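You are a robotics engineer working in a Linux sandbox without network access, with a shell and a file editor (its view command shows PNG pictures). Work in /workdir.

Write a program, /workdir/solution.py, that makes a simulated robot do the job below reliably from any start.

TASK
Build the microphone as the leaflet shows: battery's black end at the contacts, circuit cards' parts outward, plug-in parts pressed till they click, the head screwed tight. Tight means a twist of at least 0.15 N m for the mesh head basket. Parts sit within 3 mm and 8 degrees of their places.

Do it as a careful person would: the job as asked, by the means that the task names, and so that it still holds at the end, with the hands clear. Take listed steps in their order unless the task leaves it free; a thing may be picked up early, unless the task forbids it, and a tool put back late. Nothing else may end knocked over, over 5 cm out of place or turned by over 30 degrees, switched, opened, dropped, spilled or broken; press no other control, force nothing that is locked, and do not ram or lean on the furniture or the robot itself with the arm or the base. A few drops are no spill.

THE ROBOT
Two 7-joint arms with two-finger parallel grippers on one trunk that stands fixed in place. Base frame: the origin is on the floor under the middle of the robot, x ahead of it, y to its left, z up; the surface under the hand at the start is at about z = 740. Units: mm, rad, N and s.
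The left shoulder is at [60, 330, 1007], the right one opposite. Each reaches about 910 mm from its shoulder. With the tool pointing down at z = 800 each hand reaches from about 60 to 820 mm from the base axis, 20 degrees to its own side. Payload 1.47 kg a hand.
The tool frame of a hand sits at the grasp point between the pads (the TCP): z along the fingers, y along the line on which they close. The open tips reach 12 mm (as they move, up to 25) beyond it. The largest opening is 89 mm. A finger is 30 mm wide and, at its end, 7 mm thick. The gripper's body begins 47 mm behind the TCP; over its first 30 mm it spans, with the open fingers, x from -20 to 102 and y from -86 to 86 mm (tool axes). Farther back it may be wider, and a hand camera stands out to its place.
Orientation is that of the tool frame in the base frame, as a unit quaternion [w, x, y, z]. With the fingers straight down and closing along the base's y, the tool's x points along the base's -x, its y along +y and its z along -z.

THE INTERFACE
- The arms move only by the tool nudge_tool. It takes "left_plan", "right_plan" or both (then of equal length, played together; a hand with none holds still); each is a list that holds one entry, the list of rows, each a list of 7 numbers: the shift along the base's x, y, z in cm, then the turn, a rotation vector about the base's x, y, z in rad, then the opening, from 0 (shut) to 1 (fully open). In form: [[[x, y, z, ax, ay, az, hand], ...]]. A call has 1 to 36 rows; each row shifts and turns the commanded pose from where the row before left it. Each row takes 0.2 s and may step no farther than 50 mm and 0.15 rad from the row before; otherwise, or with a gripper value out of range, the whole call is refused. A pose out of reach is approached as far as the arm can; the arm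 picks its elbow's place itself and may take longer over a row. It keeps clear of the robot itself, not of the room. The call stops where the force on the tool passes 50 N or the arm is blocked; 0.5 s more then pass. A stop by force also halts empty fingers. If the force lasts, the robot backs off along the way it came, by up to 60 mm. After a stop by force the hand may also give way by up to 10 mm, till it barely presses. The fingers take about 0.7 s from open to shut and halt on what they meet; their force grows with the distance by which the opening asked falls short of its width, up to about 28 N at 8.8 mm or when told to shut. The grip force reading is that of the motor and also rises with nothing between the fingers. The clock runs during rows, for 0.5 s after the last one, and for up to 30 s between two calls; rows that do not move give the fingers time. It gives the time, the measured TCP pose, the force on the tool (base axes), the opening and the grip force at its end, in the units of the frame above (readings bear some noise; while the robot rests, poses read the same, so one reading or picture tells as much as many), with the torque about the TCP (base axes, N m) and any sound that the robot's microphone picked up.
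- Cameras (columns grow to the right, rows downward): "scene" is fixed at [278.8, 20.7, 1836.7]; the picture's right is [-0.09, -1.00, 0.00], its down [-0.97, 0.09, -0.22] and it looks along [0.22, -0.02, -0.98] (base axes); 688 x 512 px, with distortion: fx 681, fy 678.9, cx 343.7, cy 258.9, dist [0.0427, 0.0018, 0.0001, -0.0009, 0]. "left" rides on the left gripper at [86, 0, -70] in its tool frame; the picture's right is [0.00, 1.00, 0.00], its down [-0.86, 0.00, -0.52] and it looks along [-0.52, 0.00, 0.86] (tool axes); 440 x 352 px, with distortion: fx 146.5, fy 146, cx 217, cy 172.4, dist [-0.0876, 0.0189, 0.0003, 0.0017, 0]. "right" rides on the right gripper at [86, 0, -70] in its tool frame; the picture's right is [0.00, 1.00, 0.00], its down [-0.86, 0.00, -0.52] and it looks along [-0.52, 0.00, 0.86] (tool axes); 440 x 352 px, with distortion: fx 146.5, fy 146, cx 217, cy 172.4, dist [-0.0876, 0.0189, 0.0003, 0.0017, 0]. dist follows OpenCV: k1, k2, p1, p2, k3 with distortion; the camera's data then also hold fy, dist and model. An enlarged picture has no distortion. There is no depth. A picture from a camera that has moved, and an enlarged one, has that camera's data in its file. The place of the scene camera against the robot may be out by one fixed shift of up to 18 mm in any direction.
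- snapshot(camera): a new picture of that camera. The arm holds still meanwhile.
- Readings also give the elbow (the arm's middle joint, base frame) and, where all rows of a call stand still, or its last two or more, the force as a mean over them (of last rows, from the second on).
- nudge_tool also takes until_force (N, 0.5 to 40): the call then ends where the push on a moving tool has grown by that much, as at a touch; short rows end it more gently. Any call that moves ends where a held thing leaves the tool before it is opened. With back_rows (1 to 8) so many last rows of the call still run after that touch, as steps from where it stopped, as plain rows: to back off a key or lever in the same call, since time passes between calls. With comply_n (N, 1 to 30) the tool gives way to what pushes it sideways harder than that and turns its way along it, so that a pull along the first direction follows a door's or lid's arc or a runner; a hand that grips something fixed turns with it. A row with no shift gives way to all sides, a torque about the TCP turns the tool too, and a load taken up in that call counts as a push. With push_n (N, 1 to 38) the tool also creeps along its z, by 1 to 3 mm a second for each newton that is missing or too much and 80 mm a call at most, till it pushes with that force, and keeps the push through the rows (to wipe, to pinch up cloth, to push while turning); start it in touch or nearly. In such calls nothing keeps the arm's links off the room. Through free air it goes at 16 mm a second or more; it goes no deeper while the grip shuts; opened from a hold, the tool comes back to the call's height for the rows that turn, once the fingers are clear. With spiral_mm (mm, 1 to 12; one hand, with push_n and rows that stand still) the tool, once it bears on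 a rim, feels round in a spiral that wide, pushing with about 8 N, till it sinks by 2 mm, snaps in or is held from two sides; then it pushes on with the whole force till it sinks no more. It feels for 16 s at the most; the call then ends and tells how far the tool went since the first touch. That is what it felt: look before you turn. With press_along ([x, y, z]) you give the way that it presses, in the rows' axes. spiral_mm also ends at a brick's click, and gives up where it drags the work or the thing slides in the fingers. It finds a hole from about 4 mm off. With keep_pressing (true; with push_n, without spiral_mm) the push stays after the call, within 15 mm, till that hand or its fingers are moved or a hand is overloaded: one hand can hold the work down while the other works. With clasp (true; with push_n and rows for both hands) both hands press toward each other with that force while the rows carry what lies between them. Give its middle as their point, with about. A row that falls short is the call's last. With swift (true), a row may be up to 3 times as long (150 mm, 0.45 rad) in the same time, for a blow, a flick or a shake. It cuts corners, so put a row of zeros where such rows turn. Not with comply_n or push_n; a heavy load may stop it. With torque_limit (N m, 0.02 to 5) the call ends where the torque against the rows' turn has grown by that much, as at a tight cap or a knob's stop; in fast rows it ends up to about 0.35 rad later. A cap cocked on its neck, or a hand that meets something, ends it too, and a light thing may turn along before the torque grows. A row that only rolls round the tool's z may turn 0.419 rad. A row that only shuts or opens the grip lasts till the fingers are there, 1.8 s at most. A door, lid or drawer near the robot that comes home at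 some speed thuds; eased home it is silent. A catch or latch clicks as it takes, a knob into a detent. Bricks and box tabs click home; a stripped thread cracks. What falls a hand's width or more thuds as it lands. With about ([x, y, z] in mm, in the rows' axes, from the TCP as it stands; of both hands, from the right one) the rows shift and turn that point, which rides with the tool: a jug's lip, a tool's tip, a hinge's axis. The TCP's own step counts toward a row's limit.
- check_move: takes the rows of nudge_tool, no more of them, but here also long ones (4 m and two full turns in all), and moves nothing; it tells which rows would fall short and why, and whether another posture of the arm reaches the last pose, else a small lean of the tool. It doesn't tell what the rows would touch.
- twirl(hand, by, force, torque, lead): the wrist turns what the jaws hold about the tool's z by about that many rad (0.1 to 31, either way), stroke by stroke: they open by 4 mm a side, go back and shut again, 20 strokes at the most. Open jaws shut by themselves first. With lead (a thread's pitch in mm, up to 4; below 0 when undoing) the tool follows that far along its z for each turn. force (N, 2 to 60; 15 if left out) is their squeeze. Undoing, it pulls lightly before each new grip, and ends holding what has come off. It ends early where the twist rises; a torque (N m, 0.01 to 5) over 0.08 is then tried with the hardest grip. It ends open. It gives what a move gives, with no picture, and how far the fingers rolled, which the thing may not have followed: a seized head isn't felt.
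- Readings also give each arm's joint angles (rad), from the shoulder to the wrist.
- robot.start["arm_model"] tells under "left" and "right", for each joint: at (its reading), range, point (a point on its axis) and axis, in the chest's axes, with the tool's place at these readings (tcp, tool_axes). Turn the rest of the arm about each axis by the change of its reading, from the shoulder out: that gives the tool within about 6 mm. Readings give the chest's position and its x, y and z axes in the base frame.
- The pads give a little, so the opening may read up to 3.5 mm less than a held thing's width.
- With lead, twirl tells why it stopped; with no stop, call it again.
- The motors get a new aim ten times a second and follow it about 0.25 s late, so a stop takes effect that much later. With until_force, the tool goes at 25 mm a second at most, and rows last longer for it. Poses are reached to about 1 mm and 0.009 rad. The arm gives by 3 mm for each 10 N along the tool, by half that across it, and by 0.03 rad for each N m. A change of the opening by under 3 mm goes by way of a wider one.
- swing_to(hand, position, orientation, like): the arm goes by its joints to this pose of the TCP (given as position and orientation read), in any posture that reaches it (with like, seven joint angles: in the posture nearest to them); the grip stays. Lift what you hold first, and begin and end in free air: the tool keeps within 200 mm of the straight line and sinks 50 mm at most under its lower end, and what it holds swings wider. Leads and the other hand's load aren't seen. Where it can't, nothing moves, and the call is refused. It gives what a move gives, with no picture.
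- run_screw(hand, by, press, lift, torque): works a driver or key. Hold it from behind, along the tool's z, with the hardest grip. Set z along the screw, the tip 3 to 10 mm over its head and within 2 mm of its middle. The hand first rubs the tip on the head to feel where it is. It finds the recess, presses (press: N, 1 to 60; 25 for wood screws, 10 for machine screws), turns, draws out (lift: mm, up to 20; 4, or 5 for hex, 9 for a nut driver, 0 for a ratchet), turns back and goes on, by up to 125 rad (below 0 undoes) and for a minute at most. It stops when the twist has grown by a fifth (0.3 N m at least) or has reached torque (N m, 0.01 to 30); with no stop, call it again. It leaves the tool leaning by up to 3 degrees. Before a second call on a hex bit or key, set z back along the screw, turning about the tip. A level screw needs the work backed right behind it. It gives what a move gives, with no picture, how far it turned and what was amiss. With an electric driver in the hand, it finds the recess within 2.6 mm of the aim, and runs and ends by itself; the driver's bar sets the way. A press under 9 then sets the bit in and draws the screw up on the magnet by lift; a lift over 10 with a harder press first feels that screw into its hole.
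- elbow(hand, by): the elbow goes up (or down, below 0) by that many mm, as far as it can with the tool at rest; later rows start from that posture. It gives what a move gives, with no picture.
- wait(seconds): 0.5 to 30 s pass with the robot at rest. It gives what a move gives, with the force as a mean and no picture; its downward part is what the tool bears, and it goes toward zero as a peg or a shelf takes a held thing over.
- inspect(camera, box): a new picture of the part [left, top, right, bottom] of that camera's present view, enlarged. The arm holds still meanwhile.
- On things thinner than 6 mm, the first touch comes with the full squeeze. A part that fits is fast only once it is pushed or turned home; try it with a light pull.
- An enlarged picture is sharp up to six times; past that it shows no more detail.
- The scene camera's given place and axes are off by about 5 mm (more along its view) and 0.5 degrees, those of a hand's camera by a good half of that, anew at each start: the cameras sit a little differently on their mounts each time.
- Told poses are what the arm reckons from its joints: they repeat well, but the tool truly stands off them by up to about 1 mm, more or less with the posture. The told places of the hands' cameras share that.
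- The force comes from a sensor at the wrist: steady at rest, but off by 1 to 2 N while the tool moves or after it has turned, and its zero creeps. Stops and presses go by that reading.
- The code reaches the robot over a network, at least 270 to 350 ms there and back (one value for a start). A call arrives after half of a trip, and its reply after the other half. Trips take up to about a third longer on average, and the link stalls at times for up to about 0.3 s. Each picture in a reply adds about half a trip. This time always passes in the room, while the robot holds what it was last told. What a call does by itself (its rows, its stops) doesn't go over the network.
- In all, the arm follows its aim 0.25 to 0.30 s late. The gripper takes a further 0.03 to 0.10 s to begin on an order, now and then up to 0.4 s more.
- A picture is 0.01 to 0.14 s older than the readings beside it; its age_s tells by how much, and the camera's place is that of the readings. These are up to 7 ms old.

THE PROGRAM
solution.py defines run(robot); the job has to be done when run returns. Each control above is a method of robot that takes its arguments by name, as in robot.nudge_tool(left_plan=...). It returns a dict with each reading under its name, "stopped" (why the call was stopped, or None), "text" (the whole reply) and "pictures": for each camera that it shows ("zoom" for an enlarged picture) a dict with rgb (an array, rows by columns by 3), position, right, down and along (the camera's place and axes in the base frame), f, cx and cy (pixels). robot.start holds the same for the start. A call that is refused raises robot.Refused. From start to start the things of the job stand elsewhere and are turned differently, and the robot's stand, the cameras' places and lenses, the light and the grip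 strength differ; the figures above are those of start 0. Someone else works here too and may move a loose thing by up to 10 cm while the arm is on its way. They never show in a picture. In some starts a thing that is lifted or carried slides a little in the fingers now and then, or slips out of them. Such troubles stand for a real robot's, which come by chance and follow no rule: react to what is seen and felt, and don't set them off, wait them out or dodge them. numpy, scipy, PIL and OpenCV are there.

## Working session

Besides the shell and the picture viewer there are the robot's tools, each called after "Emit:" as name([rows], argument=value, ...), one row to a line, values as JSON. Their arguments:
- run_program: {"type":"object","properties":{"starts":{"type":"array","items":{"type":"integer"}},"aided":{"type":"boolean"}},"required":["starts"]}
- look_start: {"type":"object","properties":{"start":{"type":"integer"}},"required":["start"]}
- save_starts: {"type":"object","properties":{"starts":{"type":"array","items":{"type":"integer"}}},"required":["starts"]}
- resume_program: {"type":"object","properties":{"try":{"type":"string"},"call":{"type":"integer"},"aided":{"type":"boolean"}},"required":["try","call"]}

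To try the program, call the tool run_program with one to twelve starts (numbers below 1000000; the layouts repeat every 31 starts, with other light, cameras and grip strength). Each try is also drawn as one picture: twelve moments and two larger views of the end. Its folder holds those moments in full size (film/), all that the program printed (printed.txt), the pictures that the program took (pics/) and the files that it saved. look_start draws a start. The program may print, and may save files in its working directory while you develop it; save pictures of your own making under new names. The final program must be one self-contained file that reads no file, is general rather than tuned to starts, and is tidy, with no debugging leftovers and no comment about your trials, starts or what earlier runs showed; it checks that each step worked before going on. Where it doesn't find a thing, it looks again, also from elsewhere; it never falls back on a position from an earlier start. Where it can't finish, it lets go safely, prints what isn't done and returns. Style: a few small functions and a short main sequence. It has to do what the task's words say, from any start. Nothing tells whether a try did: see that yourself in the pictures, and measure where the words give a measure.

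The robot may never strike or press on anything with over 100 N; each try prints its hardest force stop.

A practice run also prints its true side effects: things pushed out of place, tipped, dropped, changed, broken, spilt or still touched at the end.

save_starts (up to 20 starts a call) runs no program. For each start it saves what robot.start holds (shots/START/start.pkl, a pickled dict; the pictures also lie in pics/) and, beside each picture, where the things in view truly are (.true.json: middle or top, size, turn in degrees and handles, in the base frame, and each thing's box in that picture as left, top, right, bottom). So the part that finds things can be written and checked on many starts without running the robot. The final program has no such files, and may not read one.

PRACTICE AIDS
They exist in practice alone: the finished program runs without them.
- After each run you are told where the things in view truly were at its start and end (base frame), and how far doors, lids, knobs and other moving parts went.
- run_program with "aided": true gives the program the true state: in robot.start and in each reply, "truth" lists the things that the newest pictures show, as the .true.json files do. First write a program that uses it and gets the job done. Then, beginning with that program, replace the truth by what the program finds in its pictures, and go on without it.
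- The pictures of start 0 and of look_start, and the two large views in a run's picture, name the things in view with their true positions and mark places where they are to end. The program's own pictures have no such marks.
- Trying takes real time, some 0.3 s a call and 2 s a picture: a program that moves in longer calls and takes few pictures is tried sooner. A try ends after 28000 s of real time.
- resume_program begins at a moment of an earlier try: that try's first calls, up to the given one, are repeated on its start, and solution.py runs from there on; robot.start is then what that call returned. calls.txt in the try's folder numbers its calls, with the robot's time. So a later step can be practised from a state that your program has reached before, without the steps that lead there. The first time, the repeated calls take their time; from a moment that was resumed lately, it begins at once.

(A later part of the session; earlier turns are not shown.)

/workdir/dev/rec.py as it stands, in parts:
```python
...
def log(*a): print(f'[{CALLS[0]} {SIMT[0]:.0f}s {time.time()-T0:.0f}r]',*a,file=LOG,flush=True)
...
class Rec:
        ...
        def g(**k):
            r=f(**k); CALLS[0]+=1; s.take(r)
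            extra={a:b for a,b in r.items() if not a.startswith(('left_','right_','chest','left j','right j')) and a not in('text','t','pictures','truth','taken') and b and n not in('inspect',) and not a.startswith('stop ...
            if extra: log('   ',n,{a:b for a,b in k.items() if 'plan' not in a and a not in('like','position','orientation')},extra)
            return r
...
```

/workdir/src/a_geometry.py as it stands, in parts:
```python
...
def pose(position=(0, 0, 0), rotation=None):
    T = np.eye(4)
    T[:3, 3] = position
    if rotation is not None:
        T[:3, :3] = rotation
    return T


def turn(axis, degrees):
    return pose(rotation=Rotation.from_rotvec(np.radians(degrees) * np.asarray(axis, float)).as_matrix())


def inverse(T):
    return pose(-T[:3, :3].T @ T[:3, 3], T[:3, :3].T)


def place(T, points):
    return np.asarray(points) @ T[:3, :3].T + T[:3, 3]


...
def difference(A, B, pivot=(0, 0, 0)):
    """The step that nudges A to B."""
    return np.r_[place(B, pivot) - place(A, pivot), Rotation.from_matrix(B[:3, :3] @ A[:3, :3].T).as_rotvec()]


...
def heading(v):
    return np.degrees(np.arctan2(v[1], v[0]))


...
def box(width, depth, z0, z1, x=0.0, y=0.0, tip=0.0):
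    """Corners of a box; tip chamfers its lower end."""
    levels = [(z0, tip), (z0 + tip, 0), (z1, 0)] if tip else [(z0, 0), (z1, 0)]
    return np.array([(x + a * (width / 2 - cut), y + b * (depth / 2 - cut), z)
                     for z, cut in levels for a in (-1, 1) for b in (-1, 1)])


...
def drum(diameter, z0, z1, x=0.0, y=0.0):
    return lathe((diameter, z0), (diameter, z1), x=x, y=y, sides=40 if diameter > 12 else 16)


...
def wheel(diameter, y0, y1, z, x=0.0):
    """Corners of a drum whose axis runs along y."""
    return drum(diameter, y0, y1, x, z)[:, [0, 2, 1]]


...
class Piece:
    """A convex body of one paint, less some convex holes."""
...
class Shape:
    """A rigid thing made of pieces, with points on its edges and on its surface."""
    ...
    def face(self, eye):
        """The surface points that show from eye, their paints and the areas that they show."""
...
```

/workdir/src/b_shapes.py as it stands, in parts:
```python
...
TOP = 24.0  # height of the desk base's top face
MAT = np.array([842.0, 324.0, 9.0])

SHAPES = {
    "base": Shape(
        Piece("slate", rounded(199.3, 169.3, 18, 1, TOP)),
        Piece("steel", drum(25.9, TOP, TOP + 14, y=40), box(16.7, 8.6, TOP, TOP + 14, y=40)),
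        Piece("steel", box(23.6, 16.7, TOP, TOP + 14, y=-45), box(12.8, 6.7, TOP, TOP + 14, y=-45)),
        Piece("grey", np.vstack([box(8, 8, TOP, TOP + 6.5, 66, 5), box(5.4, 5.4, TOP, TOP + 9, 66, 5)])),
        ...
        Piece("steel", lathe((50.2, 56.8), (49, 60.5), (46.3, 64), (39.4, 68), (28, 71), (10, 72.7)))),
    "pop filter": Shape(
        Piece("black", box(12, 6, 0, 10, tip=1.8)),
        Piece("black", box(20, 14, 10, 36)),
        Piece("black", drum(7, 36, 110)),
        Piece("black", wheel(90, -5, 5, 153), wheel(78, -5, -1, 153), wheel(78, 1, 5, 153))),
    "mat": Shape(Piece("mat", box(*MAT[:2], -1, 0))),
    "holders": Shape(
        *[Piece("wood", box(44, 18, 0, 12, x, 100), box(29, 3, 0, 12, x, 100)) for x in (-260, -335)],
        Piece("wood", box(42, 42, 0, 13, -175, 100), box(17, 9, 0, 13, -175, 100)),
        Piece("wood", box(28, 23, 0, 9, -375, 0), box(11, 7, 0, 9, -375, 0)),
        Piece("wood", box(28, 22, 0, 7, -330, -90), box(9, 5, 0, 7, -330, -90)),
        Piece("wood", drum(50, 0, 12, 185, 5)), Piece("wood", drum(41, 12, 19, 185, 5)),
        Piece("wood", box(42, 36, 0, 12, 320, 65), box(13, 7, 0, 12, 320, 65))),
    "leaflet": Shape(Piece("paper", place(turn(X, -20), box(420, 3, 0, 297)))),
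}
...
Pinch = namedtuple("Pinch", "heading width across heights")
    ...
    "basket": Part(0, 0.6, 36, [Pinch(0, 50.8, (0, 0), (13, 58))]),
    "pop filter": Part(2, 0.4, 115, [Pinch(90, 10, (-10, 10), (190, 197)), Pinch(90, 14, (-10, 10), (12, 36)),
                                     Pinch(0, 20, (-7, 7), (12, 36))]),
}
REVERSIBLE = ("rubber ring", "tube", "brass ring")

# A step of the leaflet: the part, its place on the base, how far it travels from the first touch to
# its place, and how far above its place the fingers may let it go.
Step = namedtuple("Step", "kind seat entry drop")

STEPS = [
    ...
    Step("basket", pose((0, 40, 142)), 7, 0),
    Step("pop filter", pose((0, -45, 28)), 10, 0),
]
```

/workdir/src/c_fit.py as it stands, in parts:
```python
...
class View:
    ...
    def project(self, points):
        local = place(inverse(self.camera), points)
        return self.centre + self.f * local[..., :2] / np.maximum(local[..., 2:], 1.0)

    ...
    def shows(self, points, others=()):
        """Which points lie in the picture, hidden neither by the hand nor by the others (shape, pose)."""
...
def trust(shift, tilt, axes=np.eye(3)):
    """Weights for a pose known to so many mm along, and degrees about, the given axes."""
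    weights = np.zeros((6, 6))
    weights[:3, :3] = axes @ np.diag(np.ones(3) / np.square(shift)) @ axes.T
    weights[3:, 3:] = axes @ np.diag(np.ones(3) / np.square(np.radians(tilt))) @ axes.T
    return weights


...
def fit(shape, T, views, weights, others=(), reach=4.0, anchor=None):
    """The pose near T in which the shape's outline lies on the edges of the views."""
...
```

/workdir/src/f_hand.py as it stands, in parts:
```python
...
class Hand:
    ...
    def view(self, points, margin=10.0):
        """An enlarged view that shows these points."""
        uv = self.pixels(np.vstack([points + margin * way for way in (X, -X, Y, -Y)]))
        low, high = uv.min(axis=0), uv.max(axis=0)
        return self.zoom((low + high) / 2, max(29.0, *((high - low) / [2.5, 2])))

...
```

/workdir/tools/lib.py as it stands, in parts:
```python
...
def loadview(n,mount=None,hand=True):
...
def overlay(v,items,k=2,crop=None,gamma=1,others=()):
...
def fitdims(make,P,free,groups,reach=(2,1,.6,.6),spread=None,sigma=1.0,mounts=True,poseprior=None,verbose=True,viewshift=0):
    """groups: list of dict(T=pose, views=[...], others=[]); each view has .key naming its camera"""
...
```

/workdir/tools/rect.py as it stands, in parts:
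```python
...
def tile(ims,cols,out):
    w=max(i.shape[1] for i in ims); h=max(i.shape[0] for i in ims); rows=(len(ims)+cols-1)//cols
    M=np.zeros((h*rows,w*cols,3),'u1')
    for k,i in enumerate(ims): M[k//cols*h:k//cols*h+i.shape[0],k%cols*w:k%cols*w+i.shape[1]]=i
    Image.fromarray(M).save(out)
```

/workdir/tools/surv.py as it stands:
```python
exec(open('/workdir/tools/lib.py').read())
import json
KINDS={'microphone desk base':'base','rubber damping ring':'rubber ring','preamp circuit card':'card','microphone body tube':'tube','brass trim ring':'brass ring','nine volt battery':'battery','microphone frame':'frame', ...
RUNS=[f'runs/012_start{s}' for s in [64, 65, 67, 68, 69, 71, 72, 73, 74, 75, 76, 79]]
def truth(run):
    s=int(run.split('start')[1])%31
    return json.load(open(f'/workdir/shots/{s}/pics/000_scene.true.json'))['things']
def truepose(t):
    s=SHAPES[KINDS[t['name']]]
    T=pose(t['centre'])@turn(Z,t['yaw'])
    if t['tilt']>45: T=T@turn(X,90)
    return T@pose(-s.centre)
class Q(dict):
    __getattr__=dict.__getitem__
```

View /workdir/view/a.png

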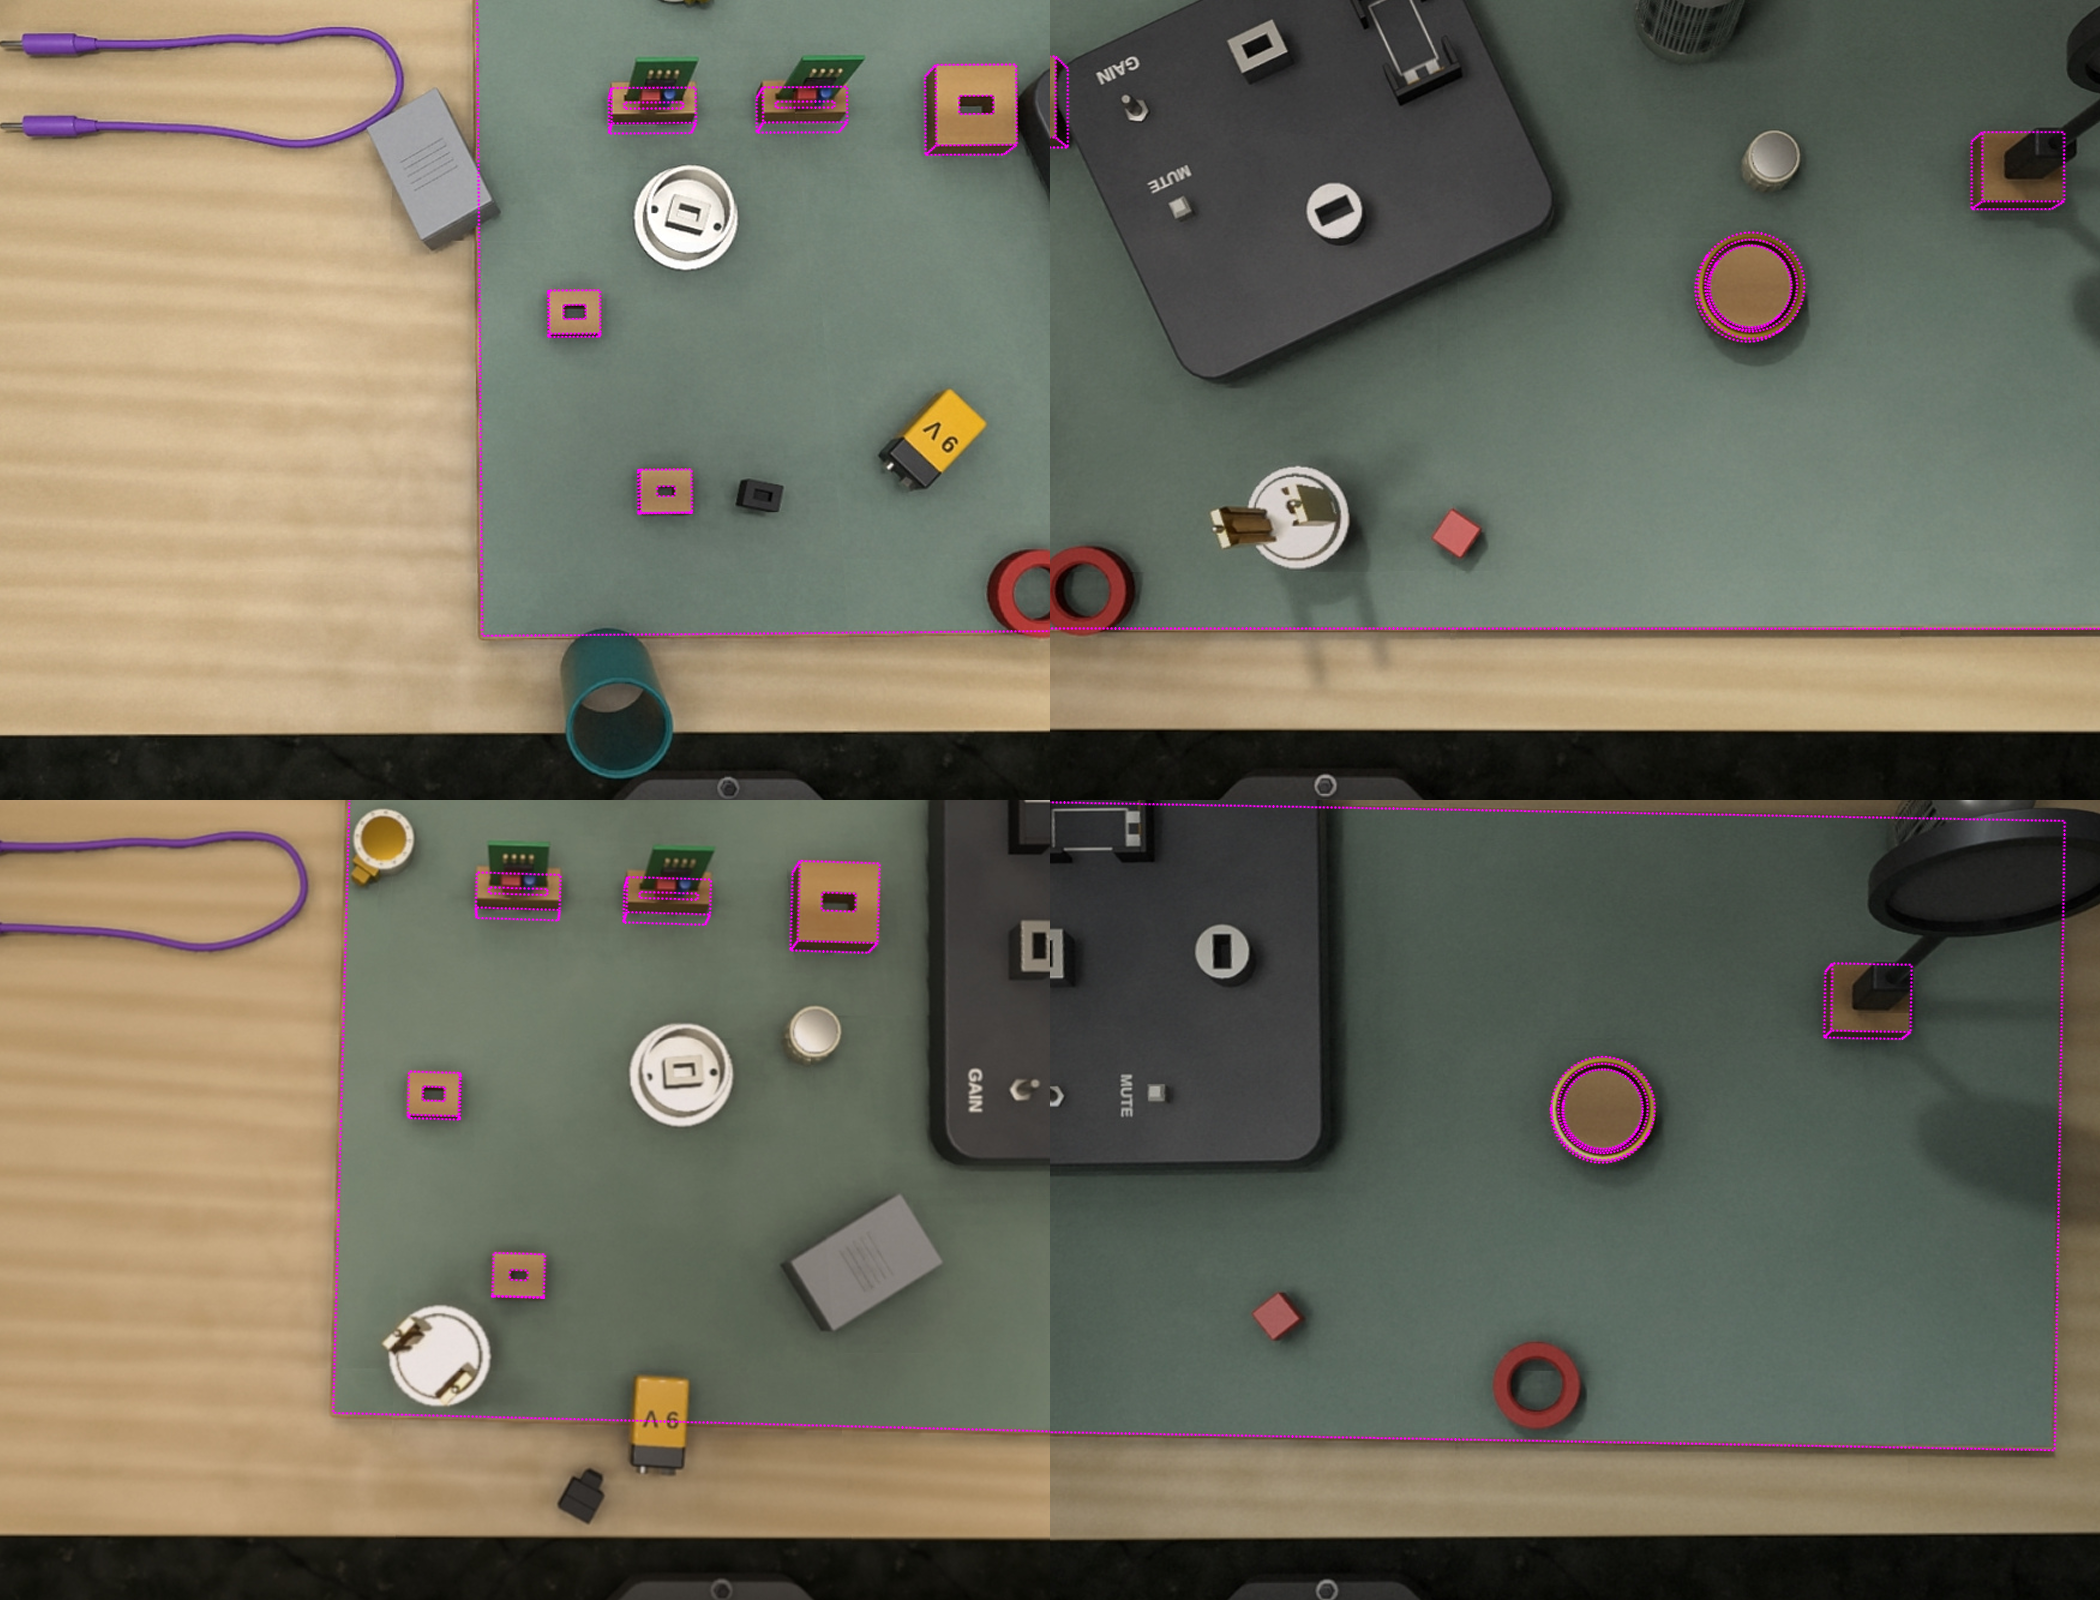

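```bash
cd /workdir && python3 - <<'E'
exec(open('/workdir/tools/surv.py').read())
def mk(p):
    p=Q(p)
    return Shape(Piece('mat',box(p.W,p.D,-1,0)),
        *[Piece("wood", box(p.cw, p.cd, 0, p.ch, x, p.cy)) for x in (-260, -335)],
        *[Piece("green", box(27.7, 1.9, p.ch, 62, x, p.ky)) for x in (-260, -335)],
        Piece("wood", box(40, 40, 0, p.fh, -175, 100), box(17, 9, 0, p.fh, -175, 100)),
        Piece("wood", box(25.5, 21.6, 0, 9, -375, 0), box(11, 7, 0, 9, -375, 0)),
        Piece("wood", box(25.7, 21.6, 0, 8.5, -330, -90), box(9, 5, 0, 8.5, -330, -90)),
        Piece("wood", drum(p.bd, 12, p.bh, 185, 5)), Piece("gold", drum(51.5, 12, 20, 185, 5),drum(44.6, 12, 20, 185, 5)),
        Piece("wood", box(40, 34, 0, p.ph, 320, 65)),
        Piece("black", box(p.w, p.d, p.ph, p.z1,320,65)),
        Piece("black", drum(p.s, p.z1, p.c-p.R/2+1,320,65)),
        Piece("black", wheel(p.R, 65-p.t, 65+p.t, p.c,320), wheel(p.r, 65-p.t, 64, p.c,320), wheel(p.r, 66, 65+p.t, p.c,320)))
P=dict(W=846,D=326,cw=42,cd=17,ch=12,cy=104,ky=104,fh=13,bd=40,bh=18,ph=12,w=20,d=14,z1=38,s=7,c=155,R=90,r=78,t=5)
G=[]
for r in RUNS:
    tt=truth(r); g=lambda n:[np.array(t['centre']) for t in tt if KINDS[t['name']]==n]
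    far=max(g('card'),key=lambda c:c[1]); yaw=heading(g('pop filter')[0]-far)-heading(np.array([655,-36,0]))
    M=turn(Z,yaw); M[:3,3]=g('brass ring')[0]-place(M,[185,5,0]); M[2,3]=749
    for h in('left','right'):
        v=loadview(f'{r}/{h}'); v.key=None
        T=fit(mk(P),M,[v],trust(8,.7),reach=8); G.append(dict(T=T,views=[v],W=trust((3,3,3),.3),M=M))
P,_=fitdims(mk,P,list(P),G,reach=(4,2,1,1),mounts=False,sigma=2)
print(np.mean([difference(g['M'],g['T']) for g in G],0),np.std([difference(g['M'],g['T']) for g in G],0))
tile([overlay(g['views'][0],[(mk(P),g['T'])],1.2,crop=(place(g['T'],[320,65,110] if k%2 else[-290,100,20]),105 if k%2 else 130),gamma=.6) for k,g in enumerate(G[:8])],4,'view/a.png')
E
```

```text
W=845.17 D=325.64 cw=41.75 cd=15.94 ch=13.64 cy=104.72 ky=102.98 fh=13.56 bd=44.42 bh=11.57 ph=13.44 w=18.81 d=13.11 z1=45.88 s=7.47 c=154.66 R=89.56 r=77.30 t=4.84
[ 0.25  0.87 -0.56  0.   -0.   -0.  ] [2.37 2.82 3.4  0.01 0.01 0.  ]
```

View /workdir/view/a.png

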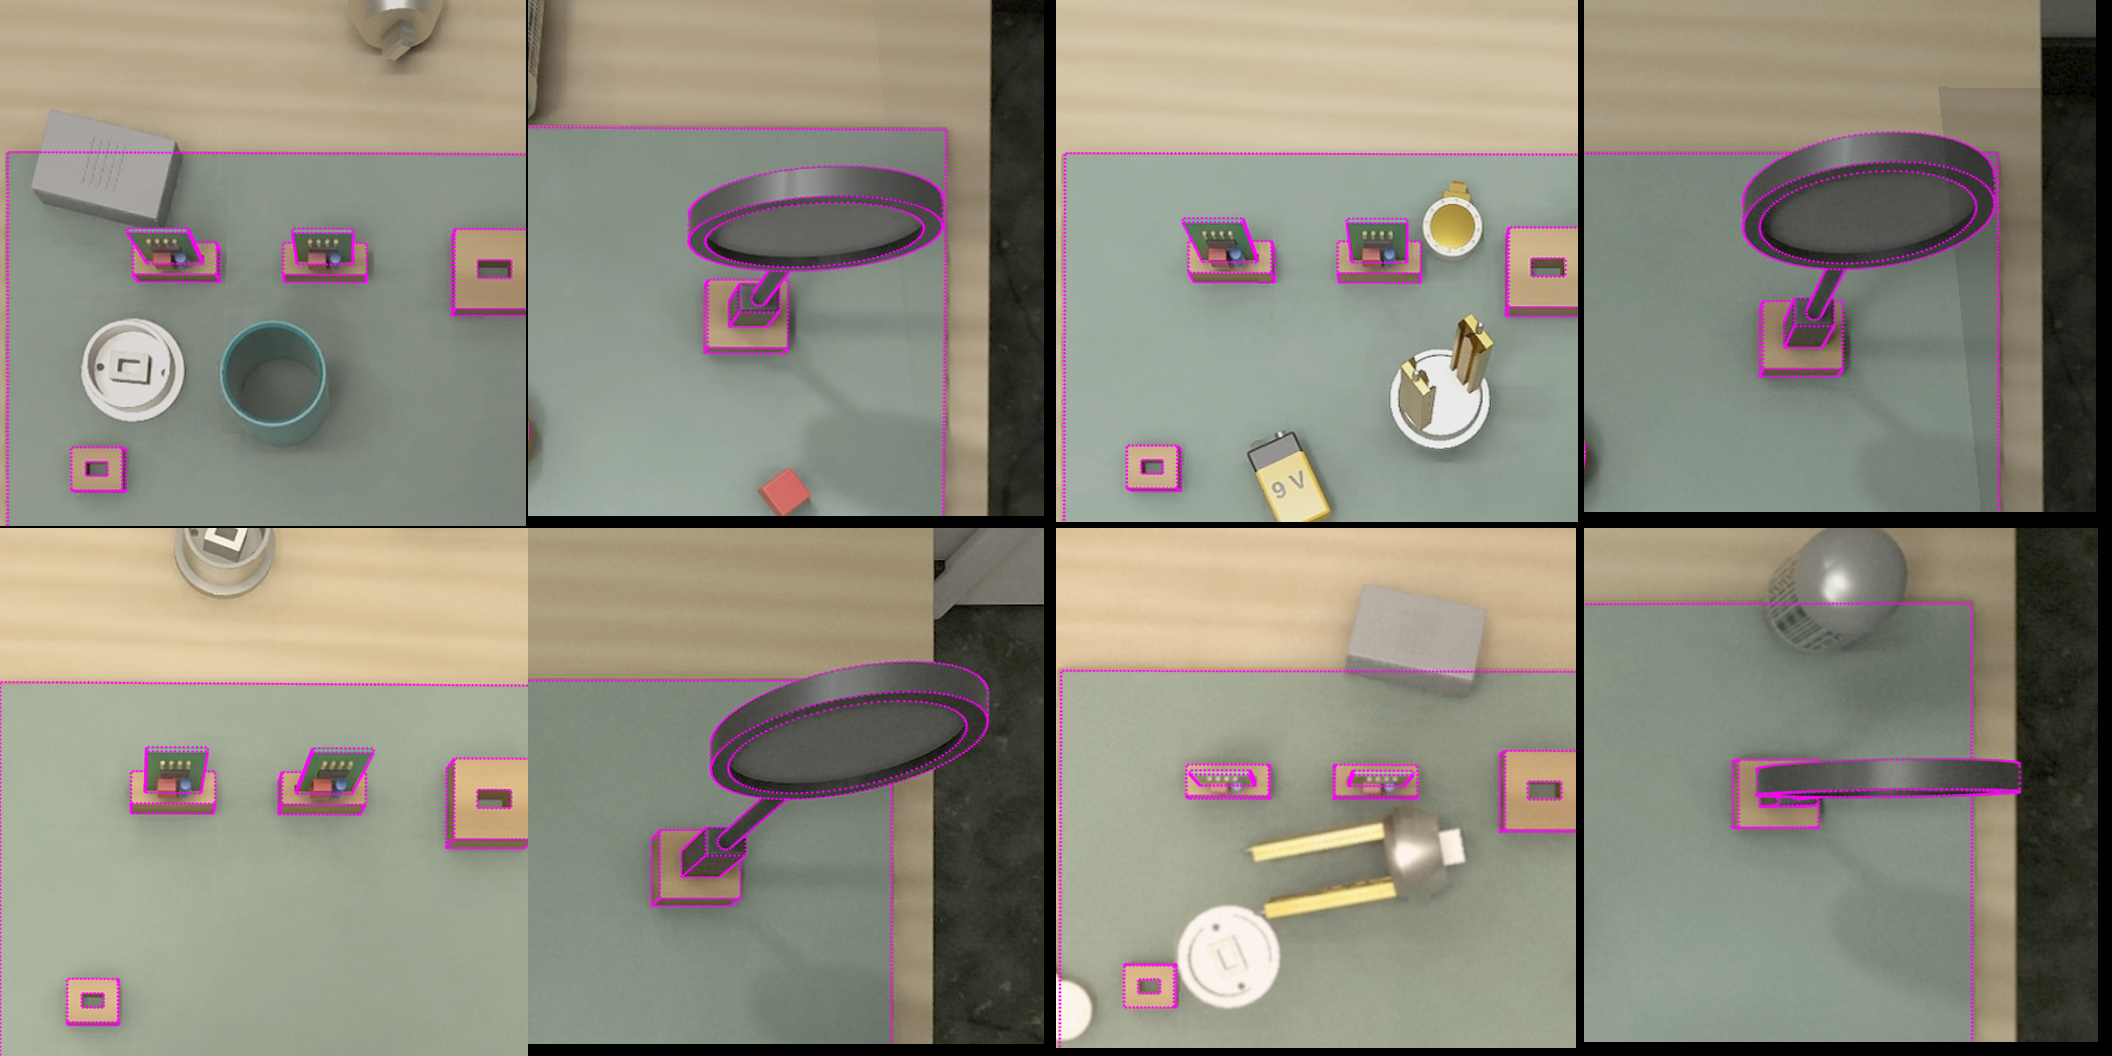

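```bash
cd /workdir && python3 - <<'E'
s=open('src/b_shapes.py').read()
a=s.index('    "pop filter": Shape('); b=s.index('    "leaflet": Shape(')
s=s[:a]+'''    "pop filter": Shape(
        Piece("black", box(12, 6, 0, 12, tip=1.8)),
        Piece("black", box(19.2, 13.4, 12, 44)),
        Piece("black", drum(7.5, 44, 109)),
        Piece("black", wheel(89.7, -4.9, 4.9, 153), wheel(77.4, -4.9, -1, 153), wheel(77.4, 1, 4.9, 153))),
    "mat": Shape(Piece("mat", box(*MAT[:2], -1, 0))),
    "holders": Shape(
        *[Piece("wood", box(41.8, 16, 0, 13.7, x, 105), box(29, 3, 0, 13.7, x, 105)) for x in (-260, -335)],
        Piece("wood", box(40, 40, 0, 13.7, -175, 100), box(17, 9, 0, 13.7, -175, 100)),
        Piece("wood", box(25.6, 21.6, 0, 9, -375, 0), box(11, 7, 0, 9, -375, 0)),
        Piece("wood", box(25.6, 21.6, 0, 8.6, -330, -90), box(9, 5, 0, 8.6, -330, -90)),
        Piece("wood", drum(50, 0, 12, 185, 5)), Piece("wood", drum(40, 12, 18.5, 185, 5)),
        Piece("wood", box(40, 34, 0, 13.7, 320, 65), box(13, 7, 0, 13.7, 320, 65))),
'''+s[b:]
s=s.replace('MAT = np.array([842.0, 324.0, 9.0])','MAT = np.array([845.0, 325.5, 9.0])')
s=s.replace('Pinch(90, 14, (-10, 10), (12, 36)),','Pinch(90, 14, (-9, 9), (12, 44)),').replace('Pinch(0, 20, (-7, 7), (12, 36))','Pinch(0, 20, (-6, 6), (12, 44))')
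s=s.replace('pose((0, -45, 28)), 10, 0)','pose((0, -45, 26)), 12, 0)')
s=s.replace('''REVERSIBLE = ("rubber ring", "tube", "brass ring")
''','''REVERSIBLE = ("rubber ring", "tube", "brass ring")

# Where parts stand in their holders, on the mat.
HELD = [("card", pose((-260, 105.3, 0)) @ turn(X, 2)), ("card", pose((-335, 105.3, 0)) @ turn(X, 2)),
        ("brass ring", pose((185, 5, 12))), ("pop filter", pose((320, 65, 2)))]
''')
open('src/b_shapes.py','w').write(s)
E
cat > src/d_find.py <<'E'


# ---------------------------------------------------------------- finding things

def tints(rgb):
    """Brightness, redness and blueness."""
    light = np.log(rgb.astype(np.float32) + 10)
    return np.stack([light[..., 1], light[..., 0] - light[..., 1], light[..., 2] - light[..., 1]], axis=-1)


def mat_tint(view):
    """The mat's tint in an overview: it is the greenest of the large, light surfaces."""
    tint = tints(cv2.blur(view.rgb, (5, 5))[::4, ::4]).reshape(-1, 3)
    tint = tint[tint[:, 0] > np.percentile(tint[:, 0], 75) - 0.8]
    return np.median(tint[np.abs(tint[:, 1] - np.percentile(tint[:, 1], 15)) < 0.04], axis=0)
E
cat >> tools/surv.py <<'E'
def truemat(tt):
    g=lambda n:[np.array(t['centre']) for t in tt if KINDS[t['name']]==n]
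    far=max(g('card'),key=lambda c:c[1]); yaw=heading(g('pop filter')[0]-far)-heading(np.array([655,-36,0]))
    M=turn(Z,yaw); M[:3,3]=g('brass ring')[0]-place(M,[185,5,0]); M[2,3]=749
    return M
E
python3 - <<'E'
exec(open('/workdir/tools/surv.py').read())
import collections
data=collections.defaultdict(list)
both=Shape(*SHAPES['mat'].pieces,*SHAPES['holders'].pieces)
for r in RUNS:
    tt=truth(r); M=truemat(tt)
    for h in('left','right'):
        v=loadview(f'{r}/{h}'); F=fit(both,M,[v],trust(5,.5),reach=8); v.camera=M@inverse(F)@v.camera
        t=tints(cv2.GaussianBlur(v.rgb,(0,0),1))-mat_tint(v)
        items=[('holders',M)]+[(k,M@T) for k,T in HELD]
        for x in tt:
            k=KINDS[x['name']]
            if k in('card','brass ring','pop filter'): continue
            if x['tilt']<3 or (k in('capsule','tube','basket') and x['tilt']>80): items.append((k,fit(SHAPES[k],truepose(x),[v],trust((2,2,.5),(.5,.5,3)),reach=2)))
        for k,T in items:
            p,paint,area=SHAPES[k].face(place(inverse(T),v.eye)); p=place(T,p); ok=v.shows(p,[(SHAPES[a],b) for a,b in items if b is not T])
            ok&=np.random.rand(len(p))<area/SHAPES[k].step**2; uv=v.project(p[ok]).round().astype(int)
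            for q,val in zip(paint[ok],t[uv[:,1],uv[:,0]]): data[(q,k)].append(val)
        for name,lo,hi in[('mat',(-420,-160,0),(420,160,0)),('table',(-500,-200,-9),(430,-168,-9)),('table',(-500,168,-9),(430,200,-9)),('paper',(-50,300,100),(150,300,100))]:
            p=place(M,np.random.uniform(lo,hi,(500,3))); uv=v.project(p[v.shows(p,[(SHAPES[a],b) for a,b in items])]).round().astype(int); data[(name,'')]+=list(t[uv[:,1],uv[:,0]])
for k in sorted(data):
    d=np.array(data[k]); q=np.percentile(d,[10,50,90],axis=0); print(f'{k[0]:7s}{k[1]:14s}{len(d):6d}',q[:,0],q[:,1],q[:,2])
pickle.dump(dict(data),open('view/tints.pkl','wb'))
import matplotlib; matplotlib.use('Agg'); import matplotlib.pyplot as plt
P=sorted({k[0] for k in data}); fig,ax=plt.subplots(4,7,figsize=(20,11))
for i,p in enumerate(P):
    d=np.vstack([np.array(data[k])[np.random.choice(len(data[k]),700)] for k in data if k[0]==p])
    a=ax[i//7*2,i%7]; a.scatter(d[:,1],d[:,2],s=1); a.set_title(p); a.set_xlim(-1,1.6); a.set_ylim(-1.4,.7); a.grid()
    a=ax[i//7*2+1,i%7]; a.scatter(d[:,1],d[:,0],s=1,c='r'); a.set_xlim(-1,1.6); a.set_ylim(-2,1.2); a.grid()
plt.tight_layout(); plt.savefig('view/a.png',dpi=85)
E
```

```text
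black  battery          669 [-1.02 -0.51 -0.13] [0.08 0.13 0.24] [-0.27  0.07  0.09]
black  card             143 [-1.14 -0.88 -0.42] [0.03 0.14 0.36] [-0.19 -0.03  0.09]
black  pop filter      2288 [-1.35 -0.89 -0.46] [0.07 0.11 0.15] [-0.03  0.05  0.1 ]
black  saddle          1935 [-1.63 -0.92 -0.62] [0.05 0.12 0.15] [-0.02  0.07  0.11]
blue   card             113 [-1.01 -0.52 -0.12] [-0.21 -0.06  0.04] [0.3  0.44 0.54]
gold   brass ring      1389 [-0.74  0.01  0.53] [0.14 0.28 0.42] [-0.95 -0.6   0.02]
gold   capsule         2194 [-0.49  0.05  0.66] [0.08 0.28 0.38] [-1.07 -0.57  0.11]
gold   frame            371 [-0.67 -0.28  0.3 ] [0.15 0.27 0.43] [-0.74 -0.3   0.  ]
green  card             917 [-0.78 -0.5   0.07] [-0.42 -0.2   0.12] [-0.38 -0.29 -0.14]
grey   base             110 [-0.42  0.22  0.48] [0.12 0.13 0.14] [0.03 0.05 0.06]
grey   battery cover   2367 [-0.32  0.21  0.28] [0.09 0.11 0.13] [0.05 0.1  0.11]
mat                    5931 [-0.18  0.    0.14] [-0.01  0.    0.01] [-0.01  0.    0.01]
mesh   basket           612 [-0.86 -0.55 -0.15] [0.02 0.1  0.2 ] [-0.09  0.02  0.05]
paper                  1465 [-0.1   0.35  0.44] [0.13 0.16 0.17] [-0.09  0.03  0.04]
red    card             218 [-1.16 -0.77 -0.38] [0.55 0.77 0.96] [-0.03  0.05  0.11]
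red    mute cap        2875 [-0.95 -0.54 -0.08] [0.56 0.9  1.16] [-0.03  0.02  0.06]
red    rubber ring     3138 [-1.4  -0.68 -0.52] [0.71 0.98 1.09] [-0.04  0.01  0.04]
slate  base           37682 [-0.7  -0.52 -0.17] [0.09 0.11 0.13] [0.08 0.1  0.12]
steel  base            1520 [-1.16  0.02  0.56] [0.1  0.13 0.15] [0.02 0.05 0.11]
steel  basket          1405 [-0.53 -0.18  0.31] [0.08 0.12 0.16] [-0.02  0.05  0.08]
steel  battery          132 [-0.8  -0.36  0.01] [0.05 0.12 0.26] [-0.2  -0.    0.04]
steel  capsule         1417 [-0.12  0.45  0.62] [0.08 0.14 0.18] [-0.06  0.02  0.08]
steel  deck            3973 [-0.12  0.43  0.67] [0.09 0.13 0.16] [-0.01  0.06  0.12]
steel  frame            767 [-0.26  0.45  0.63] [0.07 0.13 0.19] [-0.05  0.05  0.14]
steel  gain knob       4820 [-0.29  0.32  0.65] [0.1  0.14 0.17] [-0.09  0.03  0.09]
table                 14405 [-0.01  0.22  0.37] [0.22 0.24 0.26] [-0.18 -0.15 -0.11]
teal   tube            2293 [-1.19 -0.54 -0.09] [-0.7  -0.34  0.04] [-0.07  0.06  0.12]
wood   holders         5403 [-0.72 -0.02  0.15] [0.27 0.34 0.37] [-0.34 -0.26 -0.19]
yellow battery         2123 [-0.37  0.27  0.44] [0.18 0.32 0.37] [-1.19 -0.59 -0.24]Traceback (most recent call last):
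  File "<stdin>", line 24, in <module>
ModuleNotFoundError: No module named 'matplotlib'
```

```bash
cd /workdir && ls -la . src dev tools && wc -l src/*.py dev/*.py tools/*.py && cat build.sh
```

```text
.:
total 104
drwxr-xr-x 11 agent agent  4096 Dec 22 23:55 .
drwxr-xr-x 22 root  root   4096 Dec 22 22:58 ..
drwxr-xr-x  2 agent agent  4096 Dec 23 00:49 __pycache__
-rwxr-xr-x  1 agent agent   239 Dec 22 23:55 build.sh
drwxr-xr-x  2 agent agent  4096 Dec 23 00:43 dev
drwxr-xr-x  2 agent agent  4096 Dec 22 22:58 pics
drwxr-xr-x 37 agent agent  4096 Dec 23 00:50 runs
drwxr-xr-x 22 agent agent  4096 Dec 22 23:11 shots
-rw-r--r--  1 agent agent 54577 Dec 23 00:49 solution.py
drwxr-xr-x  2 agent agent  4096 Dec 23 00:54 src
drwxr-xr-x  3 agent agent  4096 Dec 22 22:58 start0
drwxr-xr-x  2 agent agent  4096 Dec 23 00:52 tools
drwxr-xr-x  2 agent agent  4096 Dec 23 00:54 view

dev:
total 48
drwxr-xr-x  2 agent agent 4096 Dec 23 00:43 .
drwxr-xr-x 11 agent agent 4096 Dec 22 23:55 ..
-rw-r--r--  1 agent agent 1831 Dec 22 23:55 collect.py
-rw-r--r--  1 agent agent  349 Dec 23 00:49 collect2.py
-rw-r--r--  1 agent agent 5485 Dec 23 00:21 exp1.py
-rw-r--r--  1 agent agent 1586 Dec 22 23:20 grip.py
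-rw-r--r--  1 agent agent 4232 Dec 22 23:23 lib0.py
-rw-r--r--  1 agent agent 2754 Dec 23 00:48 rec.py
-rw-r--r--  1 agent agent 3116 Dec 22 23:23 studio.py
-rw-r--r--  1 agent agent 1389 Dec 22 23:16 tour.py

src:
total 72
drwxr-xr-x  2 agent agent  4096 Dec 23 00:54 .
drwxr-xr-x 11 agent agent  4096 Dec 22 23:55 ..
-rw-r--r--  1 agent agent  9455 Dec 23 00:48 a_geometry.py
-rw-r--r--  1 agent agent  7651 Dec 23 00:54 b_shapes.py
-rw-r--r--  1 agent agent  8796 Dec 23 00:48 c_fit.py
-rw-r--r--  1 agent agent   643 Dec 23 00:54 d_find.py
-rw-r--r--  1 agent agent  6356 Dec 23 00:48 e_arm.py
-rw-r--r--  1 agent agent 11853 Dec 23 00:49 f_hand.py
-rw-r--r--  1 agent agent  7642 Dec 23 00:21 g_plan.py

tools:
total 36
drwxr-xr-x  2 agent agent 4096 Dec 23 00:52 .
drwxr-xr-x 11 agent agent 4096 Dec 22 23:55 ..
-rw-r--r--  1 agent agent  898 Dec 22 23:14 lay.py
-rw-r--r--  1 agent agent 4463 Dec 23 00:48 lib.py
-rw-r--r--  1 agent agent  684 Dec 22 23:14 mont.py
-rw-r--r--  1 agent agent 1361 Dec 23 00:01 parts.py
-rw-r--r--  1 agent agent 1860 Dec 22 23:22 rect.py
-rw-r--r--  1 agent agent 1209 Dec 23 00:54 surv.py
  234 src/a_geometry.py
  129 src/b_shapes.py
  162 src/c_fit.py
   15 src/d_find.py
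  126 src/e_arm.py
  235 src/f_hand.py
  136 src/g_plan.py
   29 dev/collect.py
    6 dev/collect2.py
   70 dev/exp1.py
   30 dev/grip.py
   80 dev/lib0.py
   40 dev/rec.py
   48 dev/studio.py
   26 dev/tour.py
   19 tools/lay.py
   74 tools/lib.py
   15 tools/mont.py
   22 tools/parts.py
   31 tools/rect.py
   19 tools/surv.py
 1546 total
#!/bin/bash
# build.sh FILE... : sources, the recorder and the given development files make solution.py
cd /workdir; cat src/*.py > solution.py
if [ $# -gt 0 ]; then cat dev/rec.py "$@" >> solution.py; fi
python3 -m py_compile solution.py
```

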